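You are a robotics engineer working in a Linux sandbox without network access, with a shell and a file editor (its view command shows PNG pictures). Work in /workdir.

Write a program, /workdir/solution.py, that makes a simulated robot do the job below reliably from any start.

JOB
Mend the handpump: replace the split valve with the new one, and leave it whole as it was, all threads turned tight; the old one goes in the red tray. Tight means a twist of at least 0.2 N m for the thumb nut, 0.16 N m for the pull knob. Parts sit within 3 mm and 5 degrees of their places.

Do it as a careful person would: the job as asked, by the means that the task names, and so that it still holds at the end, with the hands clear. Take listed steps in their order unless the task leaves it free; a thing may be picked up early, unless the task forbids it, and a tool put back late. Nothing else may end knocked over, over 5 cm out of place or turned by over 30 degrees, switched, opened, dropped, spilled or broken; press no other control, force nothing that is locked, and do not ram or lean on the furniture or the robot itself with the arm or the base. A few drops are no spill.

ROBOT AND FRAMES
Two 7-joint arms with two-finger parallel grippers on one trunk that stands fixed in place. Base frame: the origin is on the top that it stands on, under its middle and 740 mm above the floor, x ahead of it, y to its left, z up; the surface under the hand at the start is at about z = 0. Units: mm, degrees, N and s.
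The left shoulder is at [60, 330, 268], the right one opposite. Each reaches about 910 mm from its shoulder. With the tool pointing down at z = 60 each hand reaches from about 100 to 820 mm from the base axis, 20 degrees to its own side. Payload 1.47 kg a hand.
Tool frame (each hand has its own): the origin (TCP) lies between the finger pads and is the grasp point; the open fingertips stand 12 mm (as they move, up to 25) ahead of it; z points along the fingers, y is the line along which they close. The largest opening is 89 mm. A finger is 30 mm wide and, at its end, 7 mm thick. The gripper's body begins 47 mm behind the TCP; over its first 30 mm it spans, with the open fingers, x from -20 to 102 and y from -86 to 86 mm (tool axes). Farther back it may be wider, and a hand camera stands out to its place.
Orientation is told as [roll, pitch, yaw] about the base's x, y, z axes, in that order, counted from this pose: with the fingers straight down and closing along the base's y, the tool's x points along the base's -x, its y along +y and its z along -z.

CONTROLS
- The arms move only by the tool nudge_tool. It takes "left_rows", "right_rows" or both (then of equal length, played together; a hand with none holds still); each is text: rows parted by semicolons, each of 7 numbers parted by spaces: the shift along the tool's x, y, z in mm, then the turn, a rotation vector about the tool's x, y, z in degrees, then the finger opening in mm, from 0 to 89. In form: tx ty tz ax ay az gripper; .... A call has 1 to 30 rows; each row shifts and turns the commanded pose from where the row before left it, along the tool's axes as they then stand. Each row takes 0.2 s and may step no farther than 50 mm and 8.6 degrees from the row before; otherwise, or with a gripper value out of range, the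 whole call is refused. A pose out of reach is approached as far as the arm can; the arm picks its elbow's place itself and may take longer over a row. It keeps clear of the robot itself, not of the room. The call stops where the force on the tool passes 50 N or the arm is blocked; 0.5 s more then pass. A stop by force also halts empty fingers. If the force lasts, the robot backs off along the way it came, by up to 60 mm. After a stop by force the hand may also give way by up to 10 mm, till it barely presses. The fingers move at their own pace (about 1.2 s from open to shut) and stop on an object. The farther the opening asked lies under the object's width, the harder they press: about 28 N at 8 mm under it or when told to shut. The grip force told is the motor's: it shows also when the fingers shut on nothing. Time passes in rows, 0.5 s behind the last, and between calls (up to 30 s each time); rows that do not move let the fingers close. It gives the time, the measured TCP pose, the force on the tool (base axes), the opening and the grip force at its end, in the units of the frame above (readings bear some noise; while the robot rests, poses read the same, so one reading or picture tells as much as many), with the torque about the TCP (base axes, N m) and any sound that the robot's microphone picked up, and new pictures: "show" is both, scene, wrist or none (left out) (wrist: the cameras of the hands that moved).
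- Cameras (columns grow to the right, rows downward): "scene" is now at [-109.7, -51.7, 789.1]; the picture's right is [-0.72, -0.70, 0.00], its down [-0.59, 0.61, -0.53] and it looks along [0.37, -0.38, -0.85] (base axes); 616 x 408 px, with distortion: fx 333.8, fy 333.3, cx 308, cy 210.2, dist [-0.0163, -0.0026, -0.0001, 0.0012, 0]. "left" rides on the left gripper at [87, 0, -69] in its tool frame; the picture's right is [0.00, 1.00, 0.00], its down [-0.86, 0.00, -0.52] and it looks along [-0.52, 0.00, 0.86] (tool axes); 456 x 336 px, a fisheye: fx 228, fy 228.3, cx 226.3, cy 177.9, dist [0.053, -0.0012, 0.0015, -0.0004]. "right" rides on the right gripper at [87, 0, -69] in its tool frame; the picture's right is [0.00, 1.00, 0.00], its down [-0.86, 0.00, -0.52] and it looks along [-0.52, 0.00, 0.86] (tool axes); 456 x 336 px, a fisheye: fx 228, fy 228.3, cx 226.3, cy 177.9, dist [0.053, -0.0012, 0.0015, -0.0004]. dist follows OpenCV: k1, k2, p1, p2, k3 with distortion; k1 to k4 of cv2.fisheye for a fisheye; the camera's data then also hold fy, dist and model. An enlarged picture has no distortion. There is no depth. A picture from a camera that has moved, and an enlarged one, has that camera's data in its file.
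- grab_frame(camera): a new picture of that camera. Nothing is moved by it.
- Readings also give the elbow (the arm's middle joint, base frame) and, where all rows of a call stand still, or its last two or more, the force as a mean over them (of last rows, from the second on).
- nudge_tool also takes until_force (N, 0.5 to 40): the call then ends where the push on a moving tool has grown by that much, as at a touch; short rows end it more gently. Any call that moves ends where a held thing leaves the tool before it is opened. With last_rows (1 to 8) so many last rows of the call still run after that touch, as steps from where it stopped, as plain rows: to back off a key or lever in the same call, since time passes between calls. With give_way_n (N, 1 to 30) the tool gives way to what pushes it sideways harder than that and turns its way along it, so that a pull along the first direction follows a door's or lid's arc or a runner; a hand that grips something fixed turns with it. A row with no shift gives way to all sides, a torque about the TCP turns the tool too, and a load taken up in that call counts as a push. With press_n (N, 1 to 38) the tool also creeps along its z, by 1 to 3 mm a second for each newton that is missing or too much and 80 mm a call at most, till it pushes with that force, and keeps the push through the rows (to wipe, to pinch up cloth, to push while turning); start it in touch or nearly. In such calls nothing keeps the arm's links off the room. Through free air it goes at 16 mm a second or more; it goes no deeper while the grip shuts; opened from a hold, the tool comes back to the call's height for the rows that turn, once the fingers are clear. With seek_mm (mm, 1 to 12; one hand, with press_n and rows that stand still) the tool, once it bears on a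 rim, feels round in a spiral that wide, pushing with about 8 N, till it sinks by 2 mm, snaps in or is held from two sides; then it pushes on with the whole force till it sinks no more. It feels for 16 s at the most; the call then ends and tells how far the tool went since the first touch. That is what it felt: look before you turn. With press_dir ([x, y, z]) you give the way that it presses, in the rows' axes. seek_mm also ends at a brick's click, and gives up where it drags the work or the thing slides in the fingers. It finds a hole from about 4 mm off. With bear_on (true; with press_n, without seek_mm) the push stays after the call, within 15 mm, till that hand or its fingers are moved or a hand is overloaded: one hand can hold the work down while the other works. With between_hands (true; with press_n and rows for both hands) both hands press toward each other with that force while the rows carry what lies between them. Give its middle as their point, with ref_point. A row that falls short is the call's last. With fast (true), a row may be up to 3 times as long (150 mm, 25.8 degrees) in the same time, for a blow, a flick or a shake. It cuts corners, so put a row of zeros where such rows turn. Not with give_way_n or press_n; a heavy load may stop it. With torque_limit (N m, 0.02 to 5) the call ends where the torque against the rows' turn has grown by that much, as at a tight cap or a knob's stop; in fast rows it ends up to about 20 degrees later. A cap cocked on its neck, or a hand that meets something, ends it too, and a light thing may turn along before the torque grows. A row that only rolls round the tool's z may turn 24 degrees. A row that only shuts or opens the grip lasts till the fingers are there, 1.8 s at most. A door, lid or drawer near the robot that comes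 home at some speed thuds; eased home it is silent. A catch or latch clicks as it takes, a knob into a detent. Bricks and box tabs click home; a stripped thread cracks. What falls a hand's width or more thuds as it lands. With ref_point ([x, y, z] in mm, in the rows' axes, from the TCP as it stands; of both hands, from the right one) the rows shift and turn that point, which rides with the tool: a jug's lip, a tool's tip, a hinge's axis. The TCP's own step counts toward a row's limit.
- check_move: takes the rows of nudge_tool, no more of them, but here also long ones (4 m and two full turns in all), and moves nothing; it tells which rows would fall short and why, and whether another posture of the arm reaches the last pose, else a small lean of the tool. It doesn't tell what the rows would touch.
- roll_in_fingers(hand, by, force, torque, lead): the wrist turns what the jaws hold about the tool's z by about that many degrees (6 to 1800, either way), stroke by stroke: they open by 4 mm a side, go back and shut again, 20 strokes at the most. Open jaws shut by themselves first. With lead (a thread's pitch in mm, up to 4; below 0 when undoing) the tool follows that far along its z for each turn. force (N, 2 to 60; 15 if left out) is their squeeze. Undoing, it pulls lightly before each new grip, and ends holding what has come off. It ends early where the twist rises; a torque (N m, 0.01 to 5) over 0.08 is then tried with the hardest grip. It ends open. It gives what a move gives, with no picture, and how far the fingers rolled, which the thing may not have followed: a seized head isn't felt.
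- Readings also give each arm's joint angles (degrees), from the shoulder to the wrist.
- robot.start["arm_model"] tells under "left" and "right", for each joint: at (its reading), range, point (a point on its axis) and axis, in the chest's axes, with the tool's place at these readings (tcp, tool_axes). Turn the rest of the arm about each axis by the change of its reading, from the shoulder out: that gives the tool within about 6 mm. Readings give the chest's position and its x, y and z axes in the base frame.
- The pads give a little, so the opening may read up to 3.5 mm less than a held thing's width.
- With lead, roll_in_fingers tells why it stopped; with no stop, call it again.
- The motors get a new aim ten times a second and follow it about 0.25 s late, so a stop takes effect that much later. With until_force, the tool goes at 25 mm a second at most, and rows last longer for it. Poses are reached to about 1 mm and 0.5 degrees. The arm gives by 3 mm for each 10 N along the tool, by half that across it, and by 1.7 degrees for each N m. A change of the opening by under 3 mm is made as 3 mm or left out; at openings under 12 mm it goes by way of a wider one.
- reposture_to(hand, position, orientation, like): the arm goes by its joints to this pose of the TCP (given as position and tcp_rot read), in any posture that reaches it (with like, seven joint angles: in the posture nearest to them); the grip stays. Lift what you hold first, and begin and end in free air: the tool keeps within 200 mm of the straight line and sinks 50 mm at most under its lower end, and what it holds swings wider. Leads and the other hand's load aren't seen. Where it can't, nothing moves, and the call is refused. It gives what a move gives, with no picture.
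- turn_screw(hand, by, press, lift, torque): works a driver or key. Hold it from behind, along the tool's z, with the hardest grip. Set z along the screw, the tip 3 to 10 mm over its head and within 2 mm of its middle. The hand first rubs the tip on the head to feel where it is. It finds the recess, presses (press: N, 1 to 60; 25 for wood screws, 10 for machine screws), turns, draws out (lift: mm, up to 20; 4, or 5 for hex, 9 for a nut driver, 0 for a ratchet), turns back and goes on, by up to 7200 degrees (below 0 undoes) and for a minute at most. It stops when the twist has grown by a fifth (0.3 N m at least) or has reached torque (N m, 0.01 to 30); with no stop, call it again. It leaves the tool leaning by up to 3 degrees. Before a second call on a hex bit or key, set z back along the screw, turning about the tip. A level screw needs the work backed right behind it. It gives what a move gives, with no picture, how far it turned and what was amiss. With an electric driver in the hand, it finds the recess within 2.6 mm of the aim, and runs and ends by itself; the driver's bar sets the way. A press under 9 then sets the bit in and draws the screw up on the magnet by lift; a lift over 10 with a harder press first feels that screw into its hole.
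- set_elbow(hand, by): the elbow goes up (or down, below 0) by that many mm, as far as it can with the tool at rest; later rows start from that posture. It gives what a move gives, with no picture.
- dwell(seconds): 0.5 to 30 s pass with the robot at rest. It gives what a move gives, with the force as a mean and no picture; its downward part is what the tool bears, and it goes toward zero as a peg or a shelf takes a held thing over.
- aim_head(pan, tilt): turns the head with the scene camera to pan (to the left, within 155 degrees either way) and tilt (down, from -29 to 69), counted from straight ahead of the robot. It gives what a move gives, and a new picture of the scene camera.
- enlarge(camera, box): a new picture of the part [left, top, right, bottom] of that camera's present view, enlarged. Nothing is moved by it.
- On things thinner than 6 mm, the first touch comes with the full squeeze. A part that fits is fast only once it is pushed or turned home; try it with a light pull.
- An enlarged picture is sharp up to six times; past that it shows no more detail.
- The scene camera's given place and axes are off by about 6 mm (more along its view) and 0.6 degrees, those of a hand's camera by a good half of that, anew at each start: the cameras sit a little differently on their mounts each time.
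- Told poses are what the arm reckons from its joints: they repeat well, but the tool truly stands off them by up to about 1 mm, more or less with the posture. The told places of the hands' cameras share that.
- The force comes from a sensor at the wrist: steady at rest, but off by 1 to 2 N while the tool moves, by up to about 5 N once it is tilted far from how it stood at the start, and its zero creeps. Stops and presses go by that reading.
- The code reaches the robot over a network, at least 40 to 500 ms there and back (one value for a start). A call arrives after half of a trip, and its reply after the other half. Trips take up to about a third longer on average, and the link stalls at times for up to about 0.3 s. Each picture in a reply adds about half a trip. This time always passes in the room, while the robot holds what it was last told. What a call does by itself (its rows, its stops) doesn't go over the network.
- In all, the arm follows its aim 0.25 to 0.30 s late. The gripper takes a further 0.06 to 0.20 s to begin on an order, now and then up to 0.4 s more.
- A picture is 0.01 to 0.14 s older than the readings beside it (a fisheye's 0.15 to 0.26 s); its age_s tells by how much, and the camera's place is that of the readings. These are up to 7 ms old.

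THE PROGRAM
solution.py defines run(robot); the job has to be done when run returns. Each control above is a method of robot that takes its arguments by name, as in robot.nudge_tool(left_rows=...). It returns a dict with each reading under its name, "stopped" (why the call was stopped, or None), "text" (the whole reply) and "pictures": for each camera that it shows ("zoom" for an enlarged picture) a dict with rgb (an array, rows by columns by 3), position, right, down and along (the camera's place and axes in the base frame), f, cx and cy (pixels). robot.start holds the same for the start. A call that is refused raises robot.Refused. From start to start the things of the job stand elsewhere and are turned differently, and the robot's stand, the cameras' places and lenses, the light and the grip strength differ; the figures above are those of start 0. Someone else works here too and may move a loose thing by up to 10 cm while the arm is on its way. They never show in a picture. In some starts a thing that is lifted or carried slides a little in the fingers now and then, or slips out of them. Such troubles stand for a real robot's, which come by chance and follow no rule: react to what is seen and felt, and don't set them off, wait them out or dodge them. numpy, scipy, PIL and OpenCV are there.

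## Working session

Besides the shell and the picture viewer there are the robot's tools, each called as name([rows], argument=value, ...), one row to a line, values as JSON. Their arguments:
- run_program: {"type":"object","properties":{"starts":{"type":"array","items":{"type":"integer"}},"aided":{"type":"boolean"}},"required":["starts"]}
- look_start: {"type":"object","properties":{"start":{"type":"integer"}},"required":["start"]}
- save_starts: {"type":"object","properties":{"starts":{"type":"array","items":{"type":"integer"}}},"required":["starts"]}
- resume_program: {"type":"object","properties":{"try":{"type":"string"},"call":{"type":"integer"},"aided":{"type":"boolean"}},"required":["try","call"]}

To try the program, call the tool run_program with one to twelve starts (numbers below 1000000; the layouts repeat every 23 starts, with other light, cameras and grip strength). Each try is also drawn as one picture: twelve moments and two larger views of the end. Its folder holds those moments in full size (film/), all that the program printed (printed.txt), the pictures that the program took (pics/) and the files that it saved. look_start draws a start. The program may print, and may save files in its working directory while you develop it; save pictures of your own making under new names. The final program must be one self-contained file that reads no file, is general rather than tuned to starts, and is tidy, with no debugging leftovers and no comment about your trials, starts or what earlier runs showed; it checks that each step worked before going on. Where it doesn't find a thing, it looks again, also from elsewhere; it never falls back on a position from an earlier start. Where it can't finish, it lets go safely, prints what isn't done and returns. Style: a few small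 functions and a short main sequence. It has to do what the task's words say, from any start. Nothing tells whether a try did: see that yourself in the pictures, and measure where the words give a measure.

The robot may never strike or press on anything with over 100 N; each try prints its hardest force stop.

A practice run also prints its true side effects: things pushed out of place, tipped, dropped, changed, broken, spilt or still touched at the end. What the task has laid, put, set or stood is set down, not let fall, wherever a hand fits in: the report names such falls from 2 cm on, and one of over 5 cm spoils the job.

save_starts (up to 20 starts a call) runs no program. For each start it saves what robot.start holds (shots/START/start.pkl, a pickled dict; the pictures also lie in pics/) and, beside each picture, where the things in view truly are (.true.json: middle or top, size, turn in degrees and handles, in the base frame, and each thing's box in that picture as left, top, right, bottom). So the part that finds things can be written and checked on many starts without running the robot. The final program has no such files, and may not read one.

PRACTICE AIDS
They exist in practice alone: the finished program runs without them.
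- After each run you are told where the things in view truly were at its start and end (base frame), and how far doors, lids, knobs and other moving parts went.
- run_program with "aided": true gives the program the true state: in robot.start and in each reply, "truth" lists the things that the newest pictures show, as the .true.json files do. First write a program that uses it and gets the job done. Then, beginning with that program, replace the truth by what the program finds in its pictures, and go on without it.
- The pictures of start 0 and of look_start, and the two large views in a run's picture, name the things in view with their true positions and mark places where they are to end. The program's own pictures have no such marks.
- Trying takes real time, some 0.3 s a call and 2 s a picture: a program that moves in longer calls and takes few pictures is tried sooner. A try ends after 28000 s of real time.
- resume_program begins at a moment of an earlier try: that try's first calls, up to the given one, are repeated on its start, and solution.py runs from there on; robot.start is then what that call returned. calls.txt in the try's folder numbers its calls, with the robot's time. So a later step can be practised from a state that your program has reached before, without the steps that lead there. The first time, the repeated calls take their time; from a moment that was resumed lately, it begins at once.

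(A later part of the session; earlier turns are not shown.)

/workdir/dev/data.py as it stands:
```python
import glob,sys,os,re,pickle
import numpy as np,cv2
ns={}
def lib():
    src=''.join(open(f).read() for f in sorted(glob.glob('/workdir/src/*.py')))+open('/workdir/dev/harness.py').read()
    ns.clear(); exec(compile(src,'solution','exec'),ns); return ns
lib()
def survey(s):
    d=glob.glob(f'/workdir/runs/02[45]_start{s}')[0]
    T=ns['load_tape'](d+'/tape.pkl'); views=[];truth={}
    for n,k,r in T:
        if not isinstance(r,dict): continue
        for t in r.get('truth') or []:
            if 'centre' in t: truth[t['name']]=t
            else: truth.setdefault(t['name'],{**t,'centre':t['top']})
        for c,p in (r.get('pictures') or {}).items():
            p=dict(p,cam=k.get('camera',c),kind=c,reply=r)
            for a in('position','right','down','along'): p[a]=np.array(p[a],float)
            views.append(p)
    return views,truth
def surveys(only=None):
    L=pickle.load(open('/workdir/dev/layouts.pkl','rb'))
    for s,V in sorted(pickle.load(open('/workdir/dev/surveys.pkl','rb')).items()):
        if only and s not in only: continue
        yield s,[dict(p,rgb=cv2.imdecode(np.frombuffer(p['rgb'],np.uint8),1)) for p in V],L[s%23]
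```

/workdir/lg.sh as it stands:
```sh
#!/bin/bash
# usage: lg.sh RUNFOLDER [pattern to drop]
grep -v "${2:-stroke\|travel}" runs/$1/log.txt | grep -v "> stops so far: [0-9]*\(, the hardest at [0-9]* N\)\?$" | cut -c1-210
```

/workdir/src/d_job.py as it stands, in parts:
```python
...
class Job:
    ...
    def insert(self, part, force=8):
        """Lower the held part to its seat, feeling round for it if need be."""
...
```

run_program(starts=[23,17,40,1,2,3,6,13,15,18,22,11], aided=true)

```text
start 23: the program ran to its end; ended at 1688 s after 756 calls; force stops 0; side effects: none; picture: runs/043_start23/film.png
truly, at the start (base frame, mm): new valve middle [251.0, -476.0, 10.0], turned -101.0 degrees; pump barrel middle [177.0, -205.0, 62.0], turned -45.0 degrees; pump plunger middle [177.0, -205.0, 115.0], turned -45.0 degrees; spout head middle [161.0, -220.0, 111.0], turned -45.0 degrees; red gasket middle [177.0, -205.0, 136.0], turned -45.0 degrees; guide plate middle [177.0, -205.0, 151.0], turned -45.0 degrees; thumb nut middle [140.0, -168.0, 155.0], turned -45.0 degrees; thumb nut middle [214.0, -242.0, 155.0], turned -45.0 degrees; pull knob middle [177.0, -205.0, 197.0], turned -45.0 degrees; red tray top [403.0, -403.0, 4.0], turned -45.0 degrees; leaflet middle [224.0, 45.0, 133.0], turned -41.0 degrees; red tray middle [403.0, -403.0, 12.0], turned -45.0 degrees
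truly, at the end (base frame, mm): new valve middle [177.0, -205.0, 34.0], turned -45.0 degrees; pump barrel middle [177.0, -205.0, 62.0], turned -44.0 degrees; spout head middle [161.0, -220.0, 111.0], turned -45.0 degrees; red gasket middle [177.0, -204.0, 136.0], turned -45.0 degrees; guide plate middle [177.0, -205.0, 151.0], turned -46.0 degrees; thumb nut middle [140.0, -168.0, 155.0], turned -32.0 degrees; thumb nut middle [214.0, -242.0, 155.0], turned -3.0 degrees; pull knob middle [176.0, -205.0, 197.0], turned -46.0 degrees; split valve middle [405.0, -403.0, 14.0], turned -167.0 degrees; red tray top [403.0, -403.0, 4.0], turned -45.0 degrees; leaflet middle [224.0, 45.0, 133.0], turned -41.0 degrees
The pump is mended.
sim 1688 real 1675 calls 757

start 17: the program ran to its end; ended at 2109 s after 1121 calls; force stops 0; side effects: none; picture: runs/043_start17/film.png
truly, at the start (base frame, mm): new valve middle [180.0, -224.0, 10.0], turned -152.0 degrees; pump barrel middle [64.0, -177.0, 62.0], turned 45.0 degrees; spout head middle [79.0, -192.0, 111.0], turned 45.0 degrees; red gasket middle [64.0, -177.0, 136.0], turned 45.0 degrees; guide plate middle [64.0, -177.0, 151.0], turned 45.0 degrees; thumb nut middle [27.0, -214.0, 155.0], turned 45.0 degrees; thumb nut middle [100.0, -140.0, 155.0], turned 45.0 degrees; pull knob middle [64.0, -177.0, 197.0], turned 45.0 degrees; red tray top [185.0, -52.0, 4.0], turned 148.0 degrees; red tray middle [185.0, -52.0, 12.0], turned 148.0 degrees
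truly, at the end (base frame, mm): new valve middle [64.0, -177.0, 33.0], turned 44.0 degrees; pump barrel middle [64.0, -176.0, 62.0], turned 45.0 degrees; spout head middle [79.0, -191.0, 111.0], turned 45.0 degrees; guide plate middle [63.0, -176.0, 151.0], turned 45.0 degrees; thumb nut middle [27.0, -214.0, 155.0], turned 40.0 degrees; thumb nut middle [100.0, -140.0, 155.0], turned 61.0 degrees; pull knob middle [63.0, -176.0, 197.0], turned 45.0 degrees; split valve middle [185.0, -51.0, 14.0], turned 7.0 degrees; red tray top [185.0, -52.0, 4.0], turned 148.0 degrees; leaflet middle [-266.0, -147.0, 133.0], turned 34.0 degrees
put in the new valve: the fingers missed the new valve
put in the new valve: the valve is held the wrong way round
put in the new valve: the valve is held the wrong way round
The pump is mended.
sim 2109 real 1992 calls 1122

start 40: the program ran to its end; ended at 2398 s after 1107 calls; force stops 0; side effects: none; picture: runs/043_start40/film.png
truly, at the start (base frame, mm): new valve middle [180.0, -224.0, 10.0], turned -152.0 degrees; pump barrel middle [64.0, -177.0, 62.0], turned 45.0 degrees; spout head middle [79.0, -192.0, 111.0], turned 45.0 degrees; red gasket middle [64.0, -177.0, 136.0], turned 45.0 degrees; guide plate middle [64.0, -177.0, 151.0], turned 45.0 degrees; thumb nut middle [27.0, -214.0, 155.0], turned 45.0 degrees; thumb nut middle [100.0, -140.0, 155.0], turned 45.0 degrees; pull knob middle [64.0, -177.0, 197.0], turned 45.0 degrees; red tray top [185.0, -52.0, 4.0], turned 148.0 degrees
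truly, at the end (base frame, mm): new valve middle [64.0, -178.0, 34.0], turned 47.0 degrees; pump barrel middle [64.0, -176.0, 62.0], turned 45.0 degrees; spout head middle [79.0, -192.0, 111.0], turned 45.0 degrees; guide plate middle [63.0, -176.0, 151.0], turned 45.0 degrees; thumb nut middle [27.0, -214.0, 155.0], turned 41.0 degrees; thumb nut middle [100.0, -140.0, 155.0], turned 61.0 degrees; pull knob middle [64.0, -176.0, 197.0], turned 45.0 degrees; split valve middle [185.0, -51.0, 14.0], turned 48.0 degrees; red tray top [185.0, -52.0, 4.0], turned 148.0 degrees; leaflet middle [-266.0, -147.0, 133.0], turned 34.0 degrees
put in the new valve: the valve is held the wrong way round
put in the new valve: the valve is held the wrong way round
put in the new valve: the valve is held the wrong way round
The pump is mended.
sim 2398 real 2170 calls 1108

start 1: the program ran to its end; ended at 1509 s after 788 calls; force stops 0; side effects: lift barrel on the floor; picture: runs/043_start1/film.png
truly, at the start (base frame, mm): new valve middle [369.0, -388.0, 10.0], turned -61.0 degrees; pump barrel middle [247.0, -276.0, 62.0], turned -45.0 degrees; spout head middle [232.0, -291.0, 111.0], turned -45.0 degrees; red gasket middle [247.0, -276.0, 136.0], turned -45.0 degrees; guide plate middle [247.0, -276.0, 151.0], turned -45.0 degrees; thumb nut middle [211.0, -239.0, 155.0], turned -45.0 degrees; thumb nut middle [284.0, -313.0, 155.0], turned -45.0 degrees; pull knob middle [247.0, -276.0, 197.0], turned -45.0 degrees; red tray top [245.0, -476.0, 4.0], turned -92.0 degrees; leaflet middle [286.0, -74.0, 133.0], turned -45.0 degrees; red tray middle [245.0, -476.0, 12.0], turned -92.0 degrees
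truly, at the end (base frame, mm): new valve middle [369.0, -388.0, 10.0], turned -61.0 degrees; pump plunger middle [543.0, -293.0, 72.0], turned -45.0 degrees; spout head middle [527.0, -309.0, 23.0], turned -45.0 degrees; red gasket middle [543.0, -293.0, 48.0], turned -45.0 degrees; guide plate middle [543.0, -294.0, 62.0], turned -45.0 degrees; thumb nut middle [383.0, -511.0, 8.0], turned -40.0 degrees; thumb nut middle [467.0, -404.0, 8.0], turned -6.0 degrees; pull knob middle [542.0, -294.0, 154.0], turned -45.0 degrees; split valve middle [247.0, -276.0, 34.0], turned -45.0 degrees; red tray top [245.0, -476.0, 4.0], turned -92.0 degrees
take off the second nut: let fall on purpose
lift out the barrel: let fall on purpose
lift out the barrel: the barrel is not seen
lift out the barrel: the barrel is not seen
lift out the barrel: the barrel is not seen
lift out the barrel: the barrel is not seen
lift out the barrel: the barrel is not seen
lift out the barrel: the barrel is not seen
lift out the barrel: the barrel is not seen
Not done: lift out the barrel; put the split valve in the tray; put in the new valve; put back the barrel; put back the head; run down the second nut; run down the first nut; make the first nut snug; tighten the second nut; tighten the first nut; try the second nut again
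sim 1509 real 1260 calls 789

start 2: the program ran to its end; ended at 3221 s after 1272 calls; force stops 0; side effects: none; picture: runs/043_start2/film.png
truly, at the start (base frame, mm): new valve middle [230.0, -87.0, 10.0], turned 90.0 degrees; pump barrel middle [180.0, 30.0, 62.0], turned -90.0 degrees; spout head middle [158.0, 30.0, 111.0], turned -90.0 degrees; red gasket middle [180.0, 30.0, 136.0], turned -90.0 degrees; guide plate middle [180.0, 30.0, 151.0], turned -90.0 degrees; thumb nut middle [180.0, 82.0, 155.0], turned -90.0 degrees; thumb nut middle [180.0, -22.0, 155.0], turned -90.0 degrees; pull knob middle [180.0, 30.0, 197.0], turned -90.0 degrees; red tray top [111.0, -170.0, 4.0], turned -10.0 degrees; leaflet middle [445.0, 280.0, 133.0], turned -83.0 degrees
truly, at the end (base frame, mm): pump barrel middle [180.0, 31.0, 62.0], turned -90.0 degrees; spout head middle [159.0, 31.0, 111.0], turned -90.0 degrees; red gasket middle [189.0, 37.0, 138.0], turned -103.0 degrees; guide plate middle [179.0, 29.0, 151.0], turned -90.0 degrees; thumb nut middle [180.0, 82.0, 159.0], turned 73.0 degrees; thumb nut middle [180.0, -22.0, 153.0], turned 141.0 degrees; pull knob middle [178.0, 28.0, 197.0], turned -91.0 degrees; split valve middle [106.0, -175.0, 14.0], turned -88.0 degrees; red tray top [109.0, -170.0, 4.0], turned -10.0 degrees; end wall middle [128.0, 651.0, 53.0], turned -90.0 degrees; feeder tub middle [6.0, 620.0, 47.0], turned 0.0 degrees; yellow front wall middle [192.0, 697.0, 53.0], turned -180.0 degrees; white long wall middle [192.0, 739.0, 53.0], turned -180.0 degrees; entrance gate middle [2.0, 760.0, 32.0], turned -90.0 degrees; queen excluder middle [108.0, 528.0, 54.0], turned 0.0 degrees; comb frame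 middle [220.0, 582.0, 60.0], turned -90.0 degrees
take off the first nut: let fall on purpose
lift out the barrel: let fall on purpose
run down the second nut: let fall on purpose
run down the second nut: the second thumb nut does not go to its seat
run down the second nut: the second thumb nut does not go to its seat
tighten the second nut: the second thumb nut does not get tight in its place
tighten the second nut: the second thumb nut does not get tight in its place
tighten the second nut: the second thumb nut does not get tight in its place
tighten the second nut: the second thumb nut does not get tight in its place
tighten the second nut: the second thumb nut does not get tight in its place
tighten the second nut: the second thumb nut does not get tight in its place
tighten the second nut: the second thumb nut does not get tight in its place
tighten the second nut: the second thumb nut does not get tight in its place
Not done: tighten the second nut; tighten the first nut; try the second nut again
sim 3220 real 4670 calls 1273

start 3: the program ran to its end; ended at 1454 s after 1286 calls; force stops 0; side effects: lift nut on the floor; picture: runs/043_start3/film.png
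truly, at the start (base frame, mm): new valve middle [450.0, 71.0, 10.0], turned -32.0 degrees; pump barrel middle [134.0, -35.0, 62.0], turned 45.0 degrees; spout head middle [150.0, -51.0, 111.0], turned 45.0 degrees; red gasket middle [134.0, -35.0, 136.0], turned 45.0 degrees; guide plate middle [134.0, -35.0, 151.0], turned 45.0 degrees; thumb nut middle [98.0, -72.0, 155.0], turned 45.0 degrees; thumb nut middle [171.0, 1.0, 155.0], turned 45.0 degrees; pull knob middle [134.0, -35.0, 197.0], turned 45.0 degrees; red tray top [308.0, 83.0, 4.0], turned -45.0 degrees; red tray middle [308.0, 83.0, 12.0], turned -45.0 degrees
truly, at the end (base frame, mm): new valve middle [450.0, 71.0, 10.0], turned -32.0 degrees; pump barrel middle [134.0, -35.0, 62.0], turned 45.0 degrees; spout head middle [150.0, -51.0, 111.0], turned 45.0 degrees; guide plate middle [134.0, -35.0, 151.0], turned 45.0 degrees; thumb nut middle [407.0, -20.0, 8.0], turned -143.0 degrees; pull knob middle [134.0, -35.0, 197.0], turned 45.0 degrees; red tray top [308.0, 83.0, 4.0], turned -45.0 degrees
take off the first nut: let fall on purpose
take off the first nut: let fall on purpose
take off the second nut: let fall on purpose
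take off the second nut: the second thumb nut is not seen
take off the second nut: the second thumb nut is not seen
take off the second nut: the second thumb nut is not seen
take off the second nut: the second thumb nut is not seen
take off the second nut: the second thumb nut is not seen
take off the second nut: the second thumb nut is not seen
take off the second nut: the second thumb nut is not seen
Not done: take off the second nut; note where the rods were felt; lift off the head; lift out the barrel; put the split valve in the tray; put in the new valve; put back the barrel; put back the head; run down the second nut; run down the first nut; make the first nut snug; tighten the second nut; tighten the first nut; try the second nut again
sim 1454 real 1437 calls 1287

start 6: the program ran to its end; ended at 410 s after 292 calls; force stops 0; side effects: none; picture: runs/043_start6/film.png
truly, at the start (base frame, mm): new valve middle [434.0, 7.0, 10.0], turned 126.0 degrees; pump barrel middle [64.0, -106.0, 62.0], turned 45.0 degrees; pump plunger middle [64.0, -106.0, 115.0], turned 45.0 degrees; spout head middle [79.0, -121.0, 111.0], turned 45.0 degrees; red gasket middle [64.0, -106.0, 136.0], turned 45.0 degrees; guide plate middle [64.0, -106.0, 151.0], turned 45.0 degrees; thumb nut middle [27.0, -143.0, 155.0], turned 45.0 degrees; thumb nut middle [100.0, -69.0, 155.0], turned 45.0 degrees; pull knob middle [64.0, -106.0, 197.0], turned 45.0 degrees; red tray top [238.0, 29.0, 4.0], turned 118.0 degrees
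truly, at the end (base frame, mm): new valve middle [434.0, 7.0, 10.0], turned 126.0 degrees; pump barrel middle [64.0, -106.0, 62.0], turned 45.0 degrees; spout head middle [79.0, -121.0, 111.0], turned 45.0 degrees; guide plate middle [64.0, -106.0, 151.0], turned 45.0 degrees; thumb nut middle [27.0, -143.0, 155.0], turned 45.0 degrees; thumb nut middle [210.0, 32.0, 12.0], turned 6.0 degrees; pull knob middle [64.0, -106.0, 197.0], turned 45.0 degrees; red tray top [237.0, 31.0, 4.0], turned 119.0 degrees; red tray middle [237.0, 31.0, 12.0], turned 119.0 degrees
take off the first nut: let fall on purpose
take off the first nut: the fingers hit something at the first thumb nut
take off the first nut: the fingers hit something at the first thumb nut
take off the first nut: the fingers hit something at the first thumb nut
take off the first nut: the fingers hit something at the first thumb nut
take off the first nut: the fingers hit something at the first thumb nut
take off the first nut: the fingers hit something at the first thumb nut
take off the first nut: the fingers hit something at the first thumb nut
Not done: take off the first nut; take off the second nut; note where the rods were felt; lift off the head; lift out the barrel; put the split valve in the tray; put in the new valve; put back the barrel; put back the head; run down the second nut; run down the first nut; make the first nut snug; tighten the second nut; tighten the first nut; try the second nut again
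sim 410 real 389 calls 293

start 13: the program ran to its end; ended at 2706 s after 1044 calls; force stops 1, the hardest at 217 N; side effects: none; picture: runs/043_start13/film.png
truly, at the start (base frame, mm): new valve middle [269.0, 119.0, 10.0], turned 121.0 degrees; pump barrel middle [120.0, -30.0, 62.0], turned 90.0 degrees; spout head middle [142.0, -30.0, 111.0], turned 90.0 degrees; red gasket middle [120.0, -30.0, 136.0], turned 90.0 degrees; guide plate middle [120.0, -30.0, 151.0], turned 90.0 degrees; thumb nut middle [120.0, -82.0, 155.0], turned 90.0 degrees; thumb nut middle [120.0, 22.0, 155.0], turned 90.0 degrees; pull knob middle [120.0, -30.0, 197.0], turned 90.0 degrees; red tray top [113.0, 123.0, 4.0], turned 72.0 degrees
truly, at the end (base frame, mm): pump barrel middle [119.0, -29.0, 62.0], turned 87.0 degrees; pump plunger middle [120.0, -30.0, 115.0], turned 89.0 degrees; spout head middle [142.0, -30.0, 111.0], turned 90.0 degrees; red gasket middle [114.0, -30.0, 136.0], turned 73.0 degrees; guide plate middle [120.0, -29.0, 151.0], turned 89.0 degrees; thumb nut middle [120.0, -82.0, 155.0], turned -134.0 degrees; thumb nut middle [121.0, 22.0, 155.0], turned 71.0 degrees; pull knob middle [120.0, -30.0, 197.0], turned 89.0 degrees; split valve middle [114.0, 123.0, 14.0], turned 108.0 degrees; red tray top [113.0, 123.0, 4.0], turned 72.0 degrees; end wall middle [44.0, -651.0, 53.0], turned 90.0 degrees; comb frame middle [80.0, -582.0, 60.0], turned 90.0 degrees; yellow front wall middle [108.0, -697.0, 53.0], turned 0.0 degrees; white long wall middle [108.0, -739.0, 53.0], turned 0.0 degrees; comb frame middle [80.0, -546.0, 60.0], turned 90.0 degrees; end wall middle [172.0, -651.0, 53.0], turned 90.0 degrees
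take off the first nut: let fall on purpose
run down the first nut: the first thumb nut does not go to its seat
make the first nut snug: the first thumb nut does not get tight in its place
make the first nut snug: the first thumb nut does not get tight in its place
make the first nut snug: the arm was stopped: stopped in row 2 (left hand): the force on the tool passed its limit at 217 N (the readings are from after the stop); the commanded pose is now the measured one
make the first nut snug: the first thumb nut does not get tight in its place
make the first nut snug: the first thumb nut does not get tight in its place
make the first nut snug: the first thumb nut does not get tight in its place
make the first nut snug: the first thumb nut does not get tight in its place
make the first nut snug: the first thumb nut does not get tight in its place
Not done: make the first nut snug; tighten the second nut; tighten the first nut; try the second nut again
sim 2706 real 4695 calls 1045

start 15: the program ran to its end; ended at 1837 s after 1024 calls; force stops 0; side effects: none; picture: runs/043_start15/film.png
truly, at the start (base frame, mm): new valve middle [297.0, -60.0, 10.0], turned 161.0 degrees; pump barrel middle [64.0, -106.0, 62.0], turned 45.0 degrees; spout head middle [79.0, -121.0, 111.0], turned 45.0 degrees; guide plate middle [64.0, -106.0, 151.0], turned 45.0 degrees; thumb nut middle [27.0, -143.0, 155.0], turned 45.0 degrees; thumb nut middle [100.0, -69.0, 155.0], turned 45.0 degrees; pull knob middle [64.0, -106.0, 197.0], turned 45.0 degrees; red tray top [262.0, 120.0, 4.0], turned 45.0 degrees; red tray middle [262.0, 120.0, 12.0], turned 45.0 degrees
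truly, at the end (base frame, mm): pump barrel middle [64.0, -106.0, 62.0], turned 165.0 degrees; spout head middle [79.0, -121.0, 111.0], turned 44.0 degrees; red gasket middle [63.0, -106.0, 136.0], turned 44.0 degrees; guide plate middle [64.0, -106.0, 151.0], turned 44.0 degrees; thumb nut middle [228.0, -57.0, 8.0], turned -22.0 degrees; thumb nut middle [240.0, -139.0, 8.0], turned 7.0 degrees; pull knob middle [64.0, -107.0, 197.0], turned 44.0 degrees; split valve middle [261.0, 121.0, 14.0], turned 37.0 degrees; red tray top [262.0, 120.0, 4.0], turned 45.0 degrees; red tray middle [262.0, 120.0, 12.0], turned 45.0 degrees
take off the second nut: let fall on purpose
lift out the barrel: let fall on purpose
run down the second nut: let fall on purpose
run down the second nut: the second thumb nut does not go to its seat
run down the second nut: the second thumb nut does not go to its seat
run down the second nut: the second thumb nut does not go to its seat
run down the second nut: the second thumb nut does not go to its seat
run down the second nut: the second thumb nut does not go to its seat
run down the second nut: the second thumb nut does not go to its seat
run down the second nut: the second thumb nut does not go to its seat
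Not done: run down the second nut; run down the first nut; make the first nut snug; tighten the second nut; tighten the first nut; try the second nut again
sim 1837 real 1650 calls 1025

start 18: the program ran to its end; ended at 1329 s after 2247 calls; force stops 0; side effects: lift barrel on the floor; picture: runs/043_start18/film.png
truly, at the start (base frame, mm): new valve middle [320.0, 203.0, 10.0], turned -9.0 degrees; pump barrel middle [120.0, -30.0, 62.0], turned 90.0 degrees; spout head middle [142.0, -30.0, 111.0], turned 90.0 degrees; red gasket middle [120.0, -30.0, 136.0], turned 90.0 degrees; guide plate middle [120.0, -30.0, 151.0], turned 90.0 degrees; thumb nut middle [120.0, -82.0, 155.0], turned 90.0 degrees; thumb nut middle [120.0, 22.0, 155.0], turned 90.0 degrees; pull knob middle [120.0, -30.0, 197.0], turned 90.0 degrees; red tray top [144.0, 121.0, 4.0], turned 180.0 degrees
truly, at the end (base frame, mm): new valve middle [120.0, -30.0, 34.0], turned 94.0 degrees; pump barrel middle [1100.0, -503.0, -714.0], turned 63.0 degrees; pump plunger middle [297.0, 17.0, 72.0], turned 91.0 degrees; spout head middle [318.0, 17.0, 23.0], turned 90.0 degrees; red gasket middle [296.0, 17.0, 48.0], turned 90.0 degrees; guide plate middle [297.0, 16.0, 62.0], turned 91.0 degrees; thumb nut middle [298.0, 293.0, 8.0], turned -158.0 degrees; thumb nut middle [300.0, -115.0, 8.0], turned 124.0 degrees; pull knob middle [298.0, 16.0, 154.0], turned 91.0 degrees; split valve middle [144.0, 120.0, 14.0], turned -173.0 degrees; red tray top [144.0, 121.0, 4.0], turned 180.0 degrees; end wall middle [44.0, -651.0, 53.0], turned 90.0 degrees; comb frame middle [80.0, -582.0, 60.0], turned 90.0 degrees; yellow front wall middle [108.0, -697.0,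 53.0], turned 0.0 degrees; white long wall middle [108.0, -739.0, 53.0], turned 0.0 degrees; comb frame middle [80.0, -546.0, 60.0], turned 90.0 degrees
take off the second nut: the arm was stopped: stopped in row 5 (left hand): the held thing left the tool; the commanded pose is now the measured one
take off the second nut: the arm was stopped: stopped in row 5 (left hand): the held thing left the tool; the commanded pose is now the measured one
put back the barrel: the arm was stopped: stopped in row 6 (left hand): the held thing left the tool; the commanded pose is now the measured one
put back the barrel: let fall on purpose
put back the barrel: the barrel is not seen
put back the barrel: the barrel is not seen
put back the barrel: the barrel is not seen
put back the barrel: the barrel is not seen
put back the barrel: the barrel is not seen
put back the barrel: the barrel is not seen
Not done: put back the barrel; put back the head; run down the second nut; run down the first nut; make the first nut snug; tighten the second nut; tighten the first nut; try the second nut again
sim 1329 real 1836 calls 2248

start 22: the program ran to its end; ended at 1468 s after 1035 calls; force stops 0; side effects: lift barrel on the floor; picture: runs/043_start22/film.png
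truly, at the start (base frame, mm): new valve middle [224.0, 47.0, 10.0], turned 89.0 degrees; pump barrel middle [120.0, -30.0, 62.0], turned 90.0 degrees; spout head middle [142.0, -30.0, 111.0], turned 90.0 degrees; red gasket middle [120.0, -30.0, 136.0], turned 90.0 degrees; guide plate middle [120.0, -30.0, 151.0], turned 90.0 degrees; thumb nut middle [120.0, -82.0, 155.0], turned 90.0 degrees; thumb nut middle [120.0, 22.0, 155.0], turned 90.0 degrees; pull knob middle [120.0, -30.0, 197.0], turned 90.0 degrees; red tray top [145.0, 192.0, 4.0], turned 95.0 degrees
truly, at the end (base frame, mm): new valve middle [120.0, -31.0, 34.0], turned 91.0 degrees; pump plunger middle [308.0, 292.0, 72.0], turned 89.0 degrees; spout head middle [329.0, 292.0, 23.0], turned 89.0 degrees; red gasket middle [308.0, 292.0, 48.0], turned 89.0 degrees; guide plate middle [308.0, 292.0, 62.0], turned 89.0 degrees; thumb nut middle [288.0, 123.0, 8.0], turned 173.0 degrees; thumb nut middle [300.0, -44.0, 8.0], turned 113.0 degrees; pull knob middle [311.0, 292.0, 154.0], turned 89.0 degrees; split valve middle [142.0, 196.0, 14.0], turned 88.0 degrees; red tray top [145.0, 192.0, 4.0], turned 95.0 degrees; end wall middle [44.0, -651.0, 53.0], turned 90.0 degrees; comb frame middle [80.0, -582.0, 60.0], turned 90.0 degrees; yellow front wall middle [108.0, -697.0, 53.0], turned 0.0 degrees; white long wall middle [108.0, -739.0, 53.0], turned 0.0 degrees; comb frame middle [80.0, -546.0, 60.0], turned 90.0 degrees; end wall middle [172.0, -651.0, 53.0], turned 90.0 degrees
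take off the second nut: the arm was stopped: stopped in row 3 (left hand): the held thing left the tool; the commanded pose is now the measured one
put in the new valve: let fall on purpose
put in the new valve: the fingers missed the new valve
put back the barrel: let fall on purpose
put back the barrel: the arm cannot reach the place
put back the barrel: the barrel is not seen
put back the barrel: the barrel is not seen
put back the barrel: the barrel is not seen
put back the barrel: the barrel is not seen
put back the barrel: the barrel is not seen
put back the barrel: the barrel is not seen
Not done: put back the barrel; put back the head; run down the second nut; run down the first nut; make the first nut snug; tighten the second nut; tighten the first nut; try the second nut again
sim 1468 real 1330 calls 1036

start 11: the program ran to its end; ended at 1235 s after 813 calls; force stops 0; side effects: none; picture: runs/043_start11/film.png
truly, at the start (base frame, mm): new valve middle [421.0, 56.0, 10.0], turned -3.0 degrees; pump barrel middle [134.0, -35.0, 62.0], turned 45.0 degrees; spout head middle [150.0, -51.0, 111.0], turned 45.0 degrees; red gasket middle [134.0, -35.0, 136.0], turned 45.0 degrees; guide plate middle [134.0, -35.0, 151.0], turned 45.0 degrees; thumb nut middle [98.0, -72.0, 155.0], turned 45.0 degrees; thumb nut middle [171.0, 1.0, 155.0], turned 45.0 degrees; pull knob middle [134.0, -35.0, 197.0], turned 45.0 degrees; red tray top [262.0, 96.0, 4.0], turned -163.0 degrees
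truly, at the end (base frame, mm): new valve middle [421.0, 56.0, 10.0], turned -3.0 degrees; pump barrel middle [134.0, -35.0, 62.0], turned 45.0 degrees; spout head middle [150.0, -51.0, 111.0], turned 45.0 degrees; guide plate middle [134.0, -35.0, 151.0], turned 45.0 degrees; thumb nut middle [12.0, 82.0, 12.0], turned 84.0 degrees; thumb nut middle [395.0, 173.0, 8.0], turned 36.0 degrees; pull knob middle [134.0, -35.0, 197.0], turned 45.0 degrees; red tray top [262.0, 96.0, 4.0], turned -163.0 degrees; leaflet middle [-204.0, 23.0, 133.0], turned 44.0 degrees
take off the first nut: let fall on purpose
take off the second nut: let fall on purpose
take off the second nut: the arm cannot reach the place
take off the second nut: the arm cannot reach the place
take off the second nut: the arm cannot reach the place
take off the second nut: the arm cannot reach the place
take off the second nut: the arm cannot reach the place
take off the second nut: the arm cannot reach the place
take off the second nut: the arm cannot reach the place
Not done: take off the second nut; note where the rods were felt; lift off the head; lift out the barrel; put the split valve in the tray; put in the new valve; put back the barrel; put back the head; run down the second nut; run down the first nut; make the first nut snug; tighten the second nut; tighten the first nut; try the second nut again
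sim 1235 real 1141 calls 814
```

```bash
cd /workdir; ./lg.sh 043_start13 | sed -n 1,135p | cut -c1-170
```

```text
  46.1 #24 rest right [  61.6 -690.6  429.7   90.     0. ]
  73.5 #60 pump left [121.1 -29.2   0. ] 90.1 mount [-0.7 -0.5 -3.3 -0.1 -0.2 -0.1] [([0], 0), ([0], 0), ([90, -90], 0), ([33, -33], 0), ([33, -33], 0)]
  92.9 #67    rings 3 12 [270.2 120. ] [ 0.37 -1.41] 0.78
  92.9 #67 locate new valve [270.2 120.    0. ] err [1.17 1.01] yaw 119 121.0 tilt 0
 119.8 #82   feel 183.5 3 True 187.9 F [0.5 0.  0.3]
 124.7 #85  gauge first thumb nut -0.0 187.9
 275.8 #142   feel 192.5 5 False 192.4 F [ 0.6 -0.6 -1. ]
 277.9 #143 took first thumb nut [120.4  22.  208.5 129.8   0. ] w 25.2 shift 0.44 F [ 0.7 -0.4 -1.3]
 281.4 #146    > heard: thud
 284.3 #148 DROPPED first thumb nut [241.3 -34.8 268.4 122.9   0. ]
 300.5 #157    rings 2 12 [249.8 -22.6] [ 8.5 12.2] 0.05
 300.5 #157 not seen first thumb nut [241.3 -34.8   0. ]
 306.1 #162    rings 2 150 [297.7  18.7] [56.4 53.5] 0.88
 320.6 #168    rings 2 12 [298.5  19.9] [0.76 1.25] 0.63
 320.6 #168 locate first thumb nut [298.5  19.9   0. ] err [1.46 0.91] yaw 90 129.0 tilt 180
 340.4 #180 took first thumb nut [298.2  20.5  46.5  90.1   0. ] w 25.2 shift 0.01 F [ 0.3 -0.3 -1.1]
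 348.4 #185   feel 19.0 4 True 30.9 F [ 0.3 -0.1  0.2]
 348.4 #185 let go first thumb nut [300.   28.   30.9 120.2   0. ] dz -0.1 w 25.2 F [ 0.3 -0.1  0.2] phi -8 J [  8. -16. 146.]
 373.9 #198   feel 183.5 3 True 187.9 F [ 0.2 -0.7  0.3]
 379.3 #201  gauge second thumb nut 0.0 187.8
 530.1 #258   feel 192.4 5 False 192.7 F [ 0.7 -0.4 -1.3]
 532.2 #259 took second thumb nut [119.8 -82.3 208.1 130.    0. ] w 25.2 shift 0.52 F [ 0.4 -0.6 -1.2]
 551.0 #265   feel 19.0 4 True 32.2 F [ 0.7 -0.2 -0.2]
 551.0 #265 let go second thumb nut [301.  -68.5  32.2 119.9   0. ] dz 1.2 w 25.2 F [ 0.7 -0.2 -0.2] phi -1 J [ 19.  -6. 130.]
 557.9 #269 felt [120.1 -29.9   0. ] 89.8 [-0.98 -0.68  0.  ]
 582.1 #283   bears -0.35
 591.4 #286   bears 8.8
 591.4 #286 took head [119.4 -29.8 350.6 179.9   0. ] w 39.2 shift 0.33 F [ 0.8 -0.6 -8.8]
 610.8 #293   feel 153.0 4 True 167.3 F [ 0.7 -0.7 -8.3]
 610.8 #293 let go head [312.7 315.4 167.3 179.8   0. ] dz 2.3 w 39.2 F [ 0.7 -0.7 -8.3] phi 3 J [-44. -18. 162.]
 641.7 #307 took barrel [119.7 -29.9 119.4 123.    0. ] w 52.0 shift -0.17 F [ 0.5 -0.6 -3.4]
 658.4 #313   feel 64.0 4 True 76.6 F [ 0.9 -0.7 -2.9]
 658.4 #313 let go barrel [264.4 -20.5  76.6 150.2   0. ] dz 0.6 w 52.0 F [ 0.9 -0.7 -2.9] phi 30 J [  3.  15. 142.]
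 689.3 #329 took split valve [120.2 -29.7  74.4 122.7   0. ] w 15.6 shift 0.09 F [ 0.9 -0.6 -1.2]
 693.9 #334 patch tray [113.2 123.8   0. ] 70 []
 699.7 #338  tuck [ 91. -57. -10. 153.  -9.  83.  46.]
 715.3 #342   feel 27.0 4 True 39.7 F [ 0.2 -0.8 -0.3]
 715.3 #342 let go split valve [113.8 123.5  39.7 140.    0. ] dz 4.7 w 15.6 F [ 0.2 -0.8 -0.3] phi 35 J [-29. -18. 180.]
 723.4 #349 patch tray [113.5 123.8   0. ] 70 []
 744.1 #359    rings 3 12 [268.8 119.3] [-1.42 -0.71] 0.79
 744.1 #359 locate new valve [268.8 119.3   0. ]
 760.4 #369 took new valve [268.9 118.9  50.5 153.    0. ] w 15.6 shift 0.49 F [ 0.5 -0.4 -1.1]
 782.2 #378   feel 54.0 8 True 59.1 F [ 0.3 -0.5  0.2]
 782.2 #378 let go new valve [120.7 -30.2  59.1 123.    0. ] dz 0.1 w 15.6 F [ 0.3 -0.5  0.2] phi 23 J [ -1.  10. 150.]
 792.4 #385    rings 3 12 [119.6 -30. ] [-0.48 -0.09] 0.76
 792.4 #385 locate new valve [119.6 -30.   24. ]
 805.6 #394    rings 2 12 [264.3 -21.2] [-0.26 -0.58] 0.89
 805.6 #394 locate barrel [264.3 -21.2   0. ]
 824.2 #406 took barrel [263.9 -21.5  91.2 150.4   0. ] w 52.0 shift 0.24 F [ 0.5 -0.8 -2.9]
 845.6 #415   feel 99.0 8 True 103.3 F [ 0.4 -1.1 -3.4]
 845.6 #415 let go barrel [120.4 -30.2 103.3 122.8   0. ] dz -0.7 w 52.0 F [ 0.4 -1.1 -3.4] phi 23 J [ -8.  13. 148.]
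 860.2 #425    rings 3 12 [311.6 315. ] [-0.82 -0.42] 0.47
 860.2 #425 locate head [311.6 315.    0. ]
 877.9 #437   bears 0.39
 881.4 #439   bears 9.2
 881.4 #439 took head [312.  315.  184.6 179.9   0. ] w 39.2 shift 0.65 F [ 0.4 -0.6 -9.2]
 892.8 #445   bears 9.0
 900.3 #454   bears 9.0
 904.7 #460   bears 8.8
 916.6 #469   feel 310.0 3 False 310.9 F [ 0.6 -0.7 -8.7]
 918.1 #470   bears 8.6
 924.1 #471   feel 275.0 3 False 274.6 F [ 0.3 -1.1 -8.7]
 925.6 #472   bears 8.9
 925.6 #472  thread_head True [3.5 2.9]
 933.2 #475   feel 249.5 4 True 254.2 F [ 0.2 -1.5 -6.6]
 949.9 #484  wind (0.24, 60) True 0.39 170.5
 951.0 #485 let go head [120.7 -29.9 207.9 177.7   0. ] dz -0.1 w 39.2 F [ 0.5 -0.5 -2.8] phi 78 J [-20.  16. 140.]
 973.7 #496    rings 2 12 [301.2 -68.6] [ 0.42 -0.58] 0.75
 973.7 #496 locate second thumb nut [301.2 -68.6   0. ]
 991.7 #507 took second thumb nut [301.1 -68.3  45.9  80.    0. ] w 24.4 shift 0.05 F [ 0.4 -0.6 -1.2]
1010.1 #516   feel 180.5 4 True 184.6 F [ 0.3 -1.4 -0.2]
1010.1 #516 let go second thumb nut [119.9 -82.  184.6  89.9   0. ] dz -0.9 w 23.6 F [ 0.3 -1.4 -0.2] phi -8 J [ -8.  15. 132.]
1023.0 #524   feel 183.5 3 True 195.4 F [ 0.3 -0.5  0.1]
1028.0 #527  gauge second thumb nut 7.5 187.8
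1154.6 #577   feel 183.5 3 True 189.7 F [ 0.7 -0.3 -0.2]
1159.5 #580  gauge second thumb nut 1.9 187.8
1199.8 #598   feel 183.5 3 True 188.2 F [ 0.4 -0.9 -0.1]
1204.7 #601  gauge second thumb nut 0.5 187.8
1221.9 #610    rings 2 12 [300.6  26.9] [ 0.61 -1.11] 0.63
1221.9 #610 locate first thumb nut [300.6  26.9   0. ]
1240.4 #622 took first thumb nut [300.6  26.3  46.5 120.1   0. ] w 25.2 shift 0.52 F [ 0.7 -0.6 -1.5]
1257.3 #630   feel 180.5 4 False 179.7 F [ 0.4 -0.7 -0.8]
1276.8 #636   feel 19.0 4 True 30.7 F [ 1.  -1.1 -0.3]
1276.8 #636 let go first thumb nut [299.4 -44.5  30.7 119.7   0. ] dz -0.3 w 25.2 F [ 1.  -1.1 -0.3] phi -3 J [ 16.   9. 134.]
1283.9 #644    rings 2 12 [299.3 -43.9] [0.18 0.17] 0.63
1283.9 #644 locate first thumb nut [299.3 -43.9   0. ]
1298.3 #653 took first thumb nut [299.4 -44.4  46.8 119.9   0. ] w 25.2 shift 0.03 F [ 0.7 -1.  -1.3]
1315.7 #661   feel 180.5 4 False 182.7 F [-0.2 -3.6  0.2]
1315.7 #661 let go first thumb nut [120.4  21.9 182.7  90.2   0. ] dz -2.8 w 25.2 F [-0.2 -3.6  0.2] phi -11 J [-30.  18. 151.]
1328.6 #668   feel 183.5 3 True 187.9 F [ 0.5 -0.9  0.3]
1333.5 #671  gauge first thumb nut -0.2 187.9
1347.4 #678   feel 183.5 3 True 187.8 F [ 0.9 -0.5  0. ]
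1352.3 #681  gauge first thumb nut -0.2 187.9
1539.4 #729   feel 183.5 3 True 187.6 F [ 0.4 -0.3  0.4]
1544.3 #732  gauge first thumb nut -0.4 187.9
1732.7 #781   feel 183.5 3 True 187.8 F [ 0.9 -0.4  0.7]
1734.5 #782    > stopped in row 2 (left hand): the force on the tool passed its limit at 217 N (the readings are from after the stop); the commanded pose is now the measu
1734.5 #782 !! gauge the arm was stopped: stopped in row 2 (left hand): the force on the tool passed its limit at 217 N (the readings are from after the stop); the comman
1749.9 #790   feel 183.5 3 True 187.7 F [0.9 0.  0.1]
1754.8 #793  gauge first thumb nut -0.3 187.9
1941.8 #841   feel 183.5 3 True 187.9 F [ 0.8 -0.2 -0.1]
1946.9 #844  gauge first thumb nut -0.1 187.9
2134.7 #892   feel 183.5 3 True 188.0 F [ 0.6 -0.3  0.3]
2139.7 #895  gauge first thumb nut -0.1 187.9
2329.4 #946   feel 183.5 3 True 187.8 F [ 1.1 -0.6  0.1]
2334.3 #949  gauge first thumb nut -0.4 187.9
2521.4 #997   feel 183.5 3 True 187.7 F [ 1.2 -0.7 -0.3]
2526.3 #1000  gauge first thumb nut -0.3 187.9
```

```bash
cd /workdir; cat > dev/tr.py <<'E'
import sys,glob; sys.path.insert(0,'/workdir/dev')
from data import *
d=glob.glob('/workdir/runs/'+sys.argv[1])[0]; names=sys.argv[2].split(',')
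last={}
for i,(n,k,r) in enumerate(ns['load_tape'](d+'/tape.pkl')):
    if isinstance(r,dict) and r.get('pictures'):
        for nm in names:
            s=sorted((t.get('centre'),t['yaw'],t.get('tilt')) for t in r.get('truth') or [] if nm in t['name'] and 'centre' in t)
            if s and s!=last.get(nm): print(i,r['t'],nm,*s); last[nm]=s
E
python3 dev/tr.py 043_start13 gasket,spout,guide | head -40; echo; python3 dev/tr.py 043_start2 gasket,spout | head -40
```

```text
0 0.0 gasket ([120.0, -30.0, 136.0], 90.0, 0)
0 0.0 spout ([142.0, -30.0, 111.0], 90.0, 0)
0 0.0 guide ([120.0, -30.0, 151.0], 90.0, 0)

0 0.0 gasket ([180.0, 30.0, 136.0], -90.0, 0)
0 0.0 spout ([158.0, 30.0, 111.0], -90.0, 0)Traceback (most recent call last):
  File "/workdir/dev/tr.py", line 9, in <module>
    if s and s!=last.get(nm): print(i,r['t'],nm,*s); last[nm]=s
                                      ~^^^^^
KeyError: 't'
```

```bash
cd /workdir; ./lg.sh 043_start2 "stroke\|travel\|rings\|  feel 183\|bears\|tuck" | sed -n 1,75p | cut -c1-150
```

```text
  48.2 #24 rest left [ 60.9 689.8 428.6 -89.9   0. ]
  76.9 #60 pump right [179.4  30.6   0. ] 270.2 mount [-1.56 -0.97  1.7   0.07 -0.21 -0.14] [([0], 0), ([0], 0), ([-90, 90], 0), ([-33, 33, -147], 0),
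  98.5 #67 locate new valve [229.7 -85.7   0. ] err [-0.27  1.27] yaw 89 90.0 tilt 0
 132.7 #86  gauge first thumb nut 0.0 188.3
 283.2 #143   feel 192.4 5 False 192.5 F [-0.1  1.  -0.8]
 285.2 #144 took first thumb nut [180.6 -21.8 208.1 -50.1   0. ] w 25.2 shift 0.18 F [ 0.2  0.7 -0.7]
 290.1 #147    > heard: thud
 293.0 #149 DROPPED first thumb nut [ 301.   -50.2  268.6 -126.5    0. ]
 311.1 #158 locate first thumb nut [291.8 -46.    0. ] err [-0.22  1.  ] yaw -90 -135.0 tilt 0
 333.3 #170 took first thumb nut [291.4 -45.8  45.7 -89.7   0. ] w 25.2 shift -0.1 F [ 0.   0.4 -0.8]
 348.7 #176   feel 19.0 4 True 31.4 F [0.1 0.2 0.2]
 348.7 #176 let go first thumb nut [ 336.3  -68.3   31.4 -150.4    0. ] dz 0.4 w 25.2 F [0.1 0.2 0.2] phi -14 J [  7.  10. 148.]
 379.0 #192  gauge second thumb nut 0.0 188.1
 528.7 #249   feel 192.5 5 False 192.5 F [-0.4  0.7 -1.3]
 530.7 #250 took second thumb nut [179.9  83.  208.3 -49.6   0. ] w 25.2 shift -0.15 F [-0.3  0.4 -1.2]
 550.7 #256   feel 19.0 4 True 32.5 F [ 0.2  0.  -0.3]
 550.7 #256 let go second thumb nut [ 420.1  -44.8   32.5 -149.8    0. ] dz 1.5 w 25.2 F [ 0.2  0.  -0.3] phi -8 J [ 18.  11. 131.]
 557.3 #260 felt [180.   30.5   0. ] -89.8 [ 0.53 -0.17  0.  ]
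 588.4 #275 took head [ 180.3   30.1  350.5 -179.5    0. ] w 39.2 shift 0.34 F [-0.2  0.1 -8.8]
 605.2 #281   feel 153.0 4 True 166.7 F [ 0.1 -0.2 -7.7]
 605.2 #281 let go head [ 372.  -211.6  166.7 -179.8    0. ] dz 1.7 w 39.2 F [ 0.1 -0.2 -7.7] phi -21 J [-24. -20. 149.]
 633.6 #294 took barrel [ 180.1   30.6  119.5 -122.8    0. ] w 52.0 shift -0.27 F [-0.2 -0.1 -3.5]
 638.4 #299 DROPPED barrel [ 179.9   30.6  175.  -122.8    0. ]
 648.4 #307 locate barrel [180.   30.9  28. ] err [0.02 0.92] yaw -90 -90.0 tilt 0
 667.5 #318 took barrel [ 179.9   30.3  118.5 -122.8    0. ] w 52.0 shift -0.08 F [ 0.   0.2 -3.3]
 687.3 #325   feel 64.0 4 True 76.1 F [ 0.2  0.  -2.8]
 687.3 #325 let go barrel [ 479.9 -104.7   76.1 -149.9    0. ] dz 0.1 w 52.0 F [ 0.2  0.  -2.8] phi 2 J [ 15. -19. 126.]
 720.6 #341 took split valve [ 179.8   30.2   74.4 -122.9    0. ] w 16.0 shift -0.35 F [-0.1  0.  -1.4]
 725.5 #346 patch tray [ 110.8 -169.4    0. ] 170 [([111.0, -170.0, 12.0], -10.0, 0)]
 751.1 #357   feel 30.0 4 True 38.1 F [-0.4 -0.3 -0.1]
 751.1 #357 let go split valve [ 110.  -168.3   38.1 -119.8  -15. ] dz 3.1 w 15.5 F [-0.4 -0.3 -0.1] phi -13 J [-28. -28. 176.]
 758.3 #364 patch tray [ 110.6 -169.2    0. ] 170 [([111.0, -170.0, 12.0], -10.0, 0)]
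 778.4 #373 locate new valve [230.2 -85.5   0. ] err [0.16 1.51] yaw 89 90.0 tilt 0
 799.3 #385 took new valve [229.6 -85.7  50.4 122.4   0. ] w 15.5 shift 0.01 F [ 0.2  0.2 -1.4]
 824.8 #395   feel 54.0 8 True 59.0 F [0.1 0.  0. ]
 824.8 #395 let go new valve [180.   30.6  59.  -56.2   0. ] dz 0.0 w 15.5 F [0.1 0.  0. ] phi 52 J [  2. -24. 148.]
 836.8 #402 locate new valve [179.3  30.6  24. ] err [-0.66  0.6 ] yaw -89 -89.0 tilt 0
 854.4 #412 locate barrel [ 480.4 -104.1    0. ] err [0.39 0.9 ] yaw -117 -117.0 tilt 0
 872.4 #425 took barrel [ 479.9 -104.8   91.5 -149.9    0. ] w 52.0 shift -0.4 F [-0.1  0.1 -3.1]
 893.4 #433   feel 99.0 8 True 104.5 F [-0.1  0.2 -3.2]
 893.4 #433 let go barrel [ 179.9   30.4  104.5 -122.9    0. ] dz 0.5 w 52.0 F [-0.1  0.2 -3.2] phi -14 J [ -6. -12. 146.]
 907.7 #444 locate head [ 373.4 -211.2    0. ] err [-0.6   0.83] yaw -90 -90.0 tilt 1
 928.4 #458 took head [ 373.3 -211.2  184.5  179.9    0. ] w 39.2 shift 0.2 F [-0.1  0.1 -9. ]
 956.6 #481   feel 310.0 3 False 309.2 F [-0.2  0.1 -8.8]
 964.0 #483   feel 275.0 3 False 273.0 F [-0.2  0.1 -8.9]
 965.4 #484  thread_head True [-3.6  1.1]
 974.7 #488   feel 249.5 4 True 254.5 F [ 0.   0.4 -6.3]
 991.1 #497  wind (0.24, 60) True 0.34 171.7
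 992.1 #498 let go head [180.7  29.8 208.7 179.    0. ] dz 0.7 w 39.2 F [ 0.1  1.  -2.6] phi -72 J [-16.  15. 136.]
1015.7 #509 locate second thumb nut [420.  -45.1   0. ] err [-0.05  0.92] yaw 170 -158.0 tilt 0
1034.2 #521 took second thumb nut [419.6 -45.5  46.5 170.1   0. ] w 24.8 shift -0.24 F [ 0.  -0.1 -0.8]
1038.2 #523    > heard: thud
1041.0 #525 DROPPED second thumb nut [ 371.1   -2.2  275.1 -166.2    0. ]
1058.6 #534 not seen second thumb nut [371.1  -2.2   0. ]
1063.9 #539 not seen second thumb nut [390.8 118.7   0. ]
1069.3 #544 not seen second thumb nut [421.4 117.    0. ]
1077.2 #549 not seen second thumb nut [391.4 140.5   0. ]
1124.8 #574 rest left [ 59.2 690.  429.2 -89.7   0. ]
1124.8 #574 brass at [ 198.6 -161.6    0. ]
1150.0 #583 locate second thumb nut [ 199.9 -162.8    0. ]
1150.0 #583 fetched second thumb nut [ 198.6 -161.6    0. ]
1153.9 #589 locate second thumb nut [ 199.6 -163.1    0. ]
1153.9 #589 recovered second thumb nut [ 199.6 -163.1    0. ]
1172.6 #601 took second thumb nut [ 199.4 -162.8   45.8  170.2    0. ] w 25.2 shift 0.07 F [-0.2 -0.4 -1.2]
1187.7 #606   feel 180.5 4 False 180.9 F [-0.4 -0.4 -0.9]
1208.1 #613   feel 19.0 4 True 30.8 F [-0.5 -0.6 -0.2]
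1208.1 #613 let go second thumb nut [ 420.5  -44.1   30.8 -150.2    0. ] dz -0.2 w 25.2 F [-0.5 -0.6 -0.2] phi -9 J [ 21. -30. 130.]
1216.9 #622 locate second thumb nut [421.1 -43.4   0. ]
1234.4 #634 took second thumb nut [ 421.2  -42.9   46.1 -149.9    0. ] w 25.2 shift 0.13 F [-0.4 -0.5 -0.9]
1251.9 #642   feel 180.5 4 False 180.3 F [-0.4 -0.3 -0.7]
1272.7 #649   feel 19.0 4 True 31.0 F [-0.9 -0.7  0.2]
1272.7 #649 let go second thumb nut [ 420.   -44.2   31.  -149.9    0. ] dz 0.0 w 24.8 F [-0.9 -0.7  0.2] phi -8 J [ 20. -28. 130.]
1281.2 #658 locate second thumb nut [419.8 -43.9   0. ] err [0.77 1.15] yaw -150 85.0 tilt 180
1299.8 #671 took second thumb nut [ 419.6  -44.2   46.2 -150.4    0. ] w 24.8 shift -0.0 F [-0.6 -0.5 -1. ]
1315.5 #677   feel 180.5 4 False 182.7 F [-0.2  2.5  0.6]
```

```bash
cd /workdir; sed -i "s/r\['t'\]/r.get('t','')/" dev/tr.py; python3 dev/tr.py 043_start13 gasket,spout | head -30; echo; python3 dev/tr.py 043_start2 gasket,spout | head -30; ls runs/043_start13/film runs/043_start2/film | tr '\n' ' '
```

```text
0 0.0 gasket ([120.0, -30.0, 136.0], 90.0, 0)
0 0.0 spout ([142.0, -30.0, 111.0], 90.0, 0)

0 0.0 gasket ([180.0, 30.0, 136.0], -90.0, 0)
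0 0.0 spout ([158.0, 30.0, 111.0], -90.0, 0)
306  gasket ([375.0, -212.0, 48.0], -91.0, 0)
306  spout ([353.0, -212.0, 23.0], -91.0, 0)
464  gasket ([183.0, 30.0, 227.0], -90.0, 1)
464  spout ([162.0, 29.0, 202.0], -91.0, 1)
467  spout ([162.0, 29.0, 201.0], -91.0, 1)
473  gasket ([179.0, 30.0, 227.0], -89.0, 1)
473  spout ([158.0, 30.0, 202.0], -89.0, 1)
508  gasket ([180.0, 30.0, 136.0], -90.0, 0)
508  spout ([159.0, 30.0, 111.0], -90.0, 0)
698  gasket ([180.0, 29.0, 136.0], -90.0, 0)
runs/043_start13/film: 00_0s.png 01_72s.png 02_125s.png 03_261s.png 04_494s.png 05_679s.png 06_930s.png 07_1145s.png 08_1570s.png 09_2152s.png 10_2389s.png 11_2706s.png  runs/043_start2/film: 00_0s.png 01_72s.png 02_152s.png 03_388s.png 04_668s.png 05_925s.png 06_1119s.png 07_1531s.png 08_1985s.png 09_2450s.png 10_2864s.png 11_3221s.png 
```

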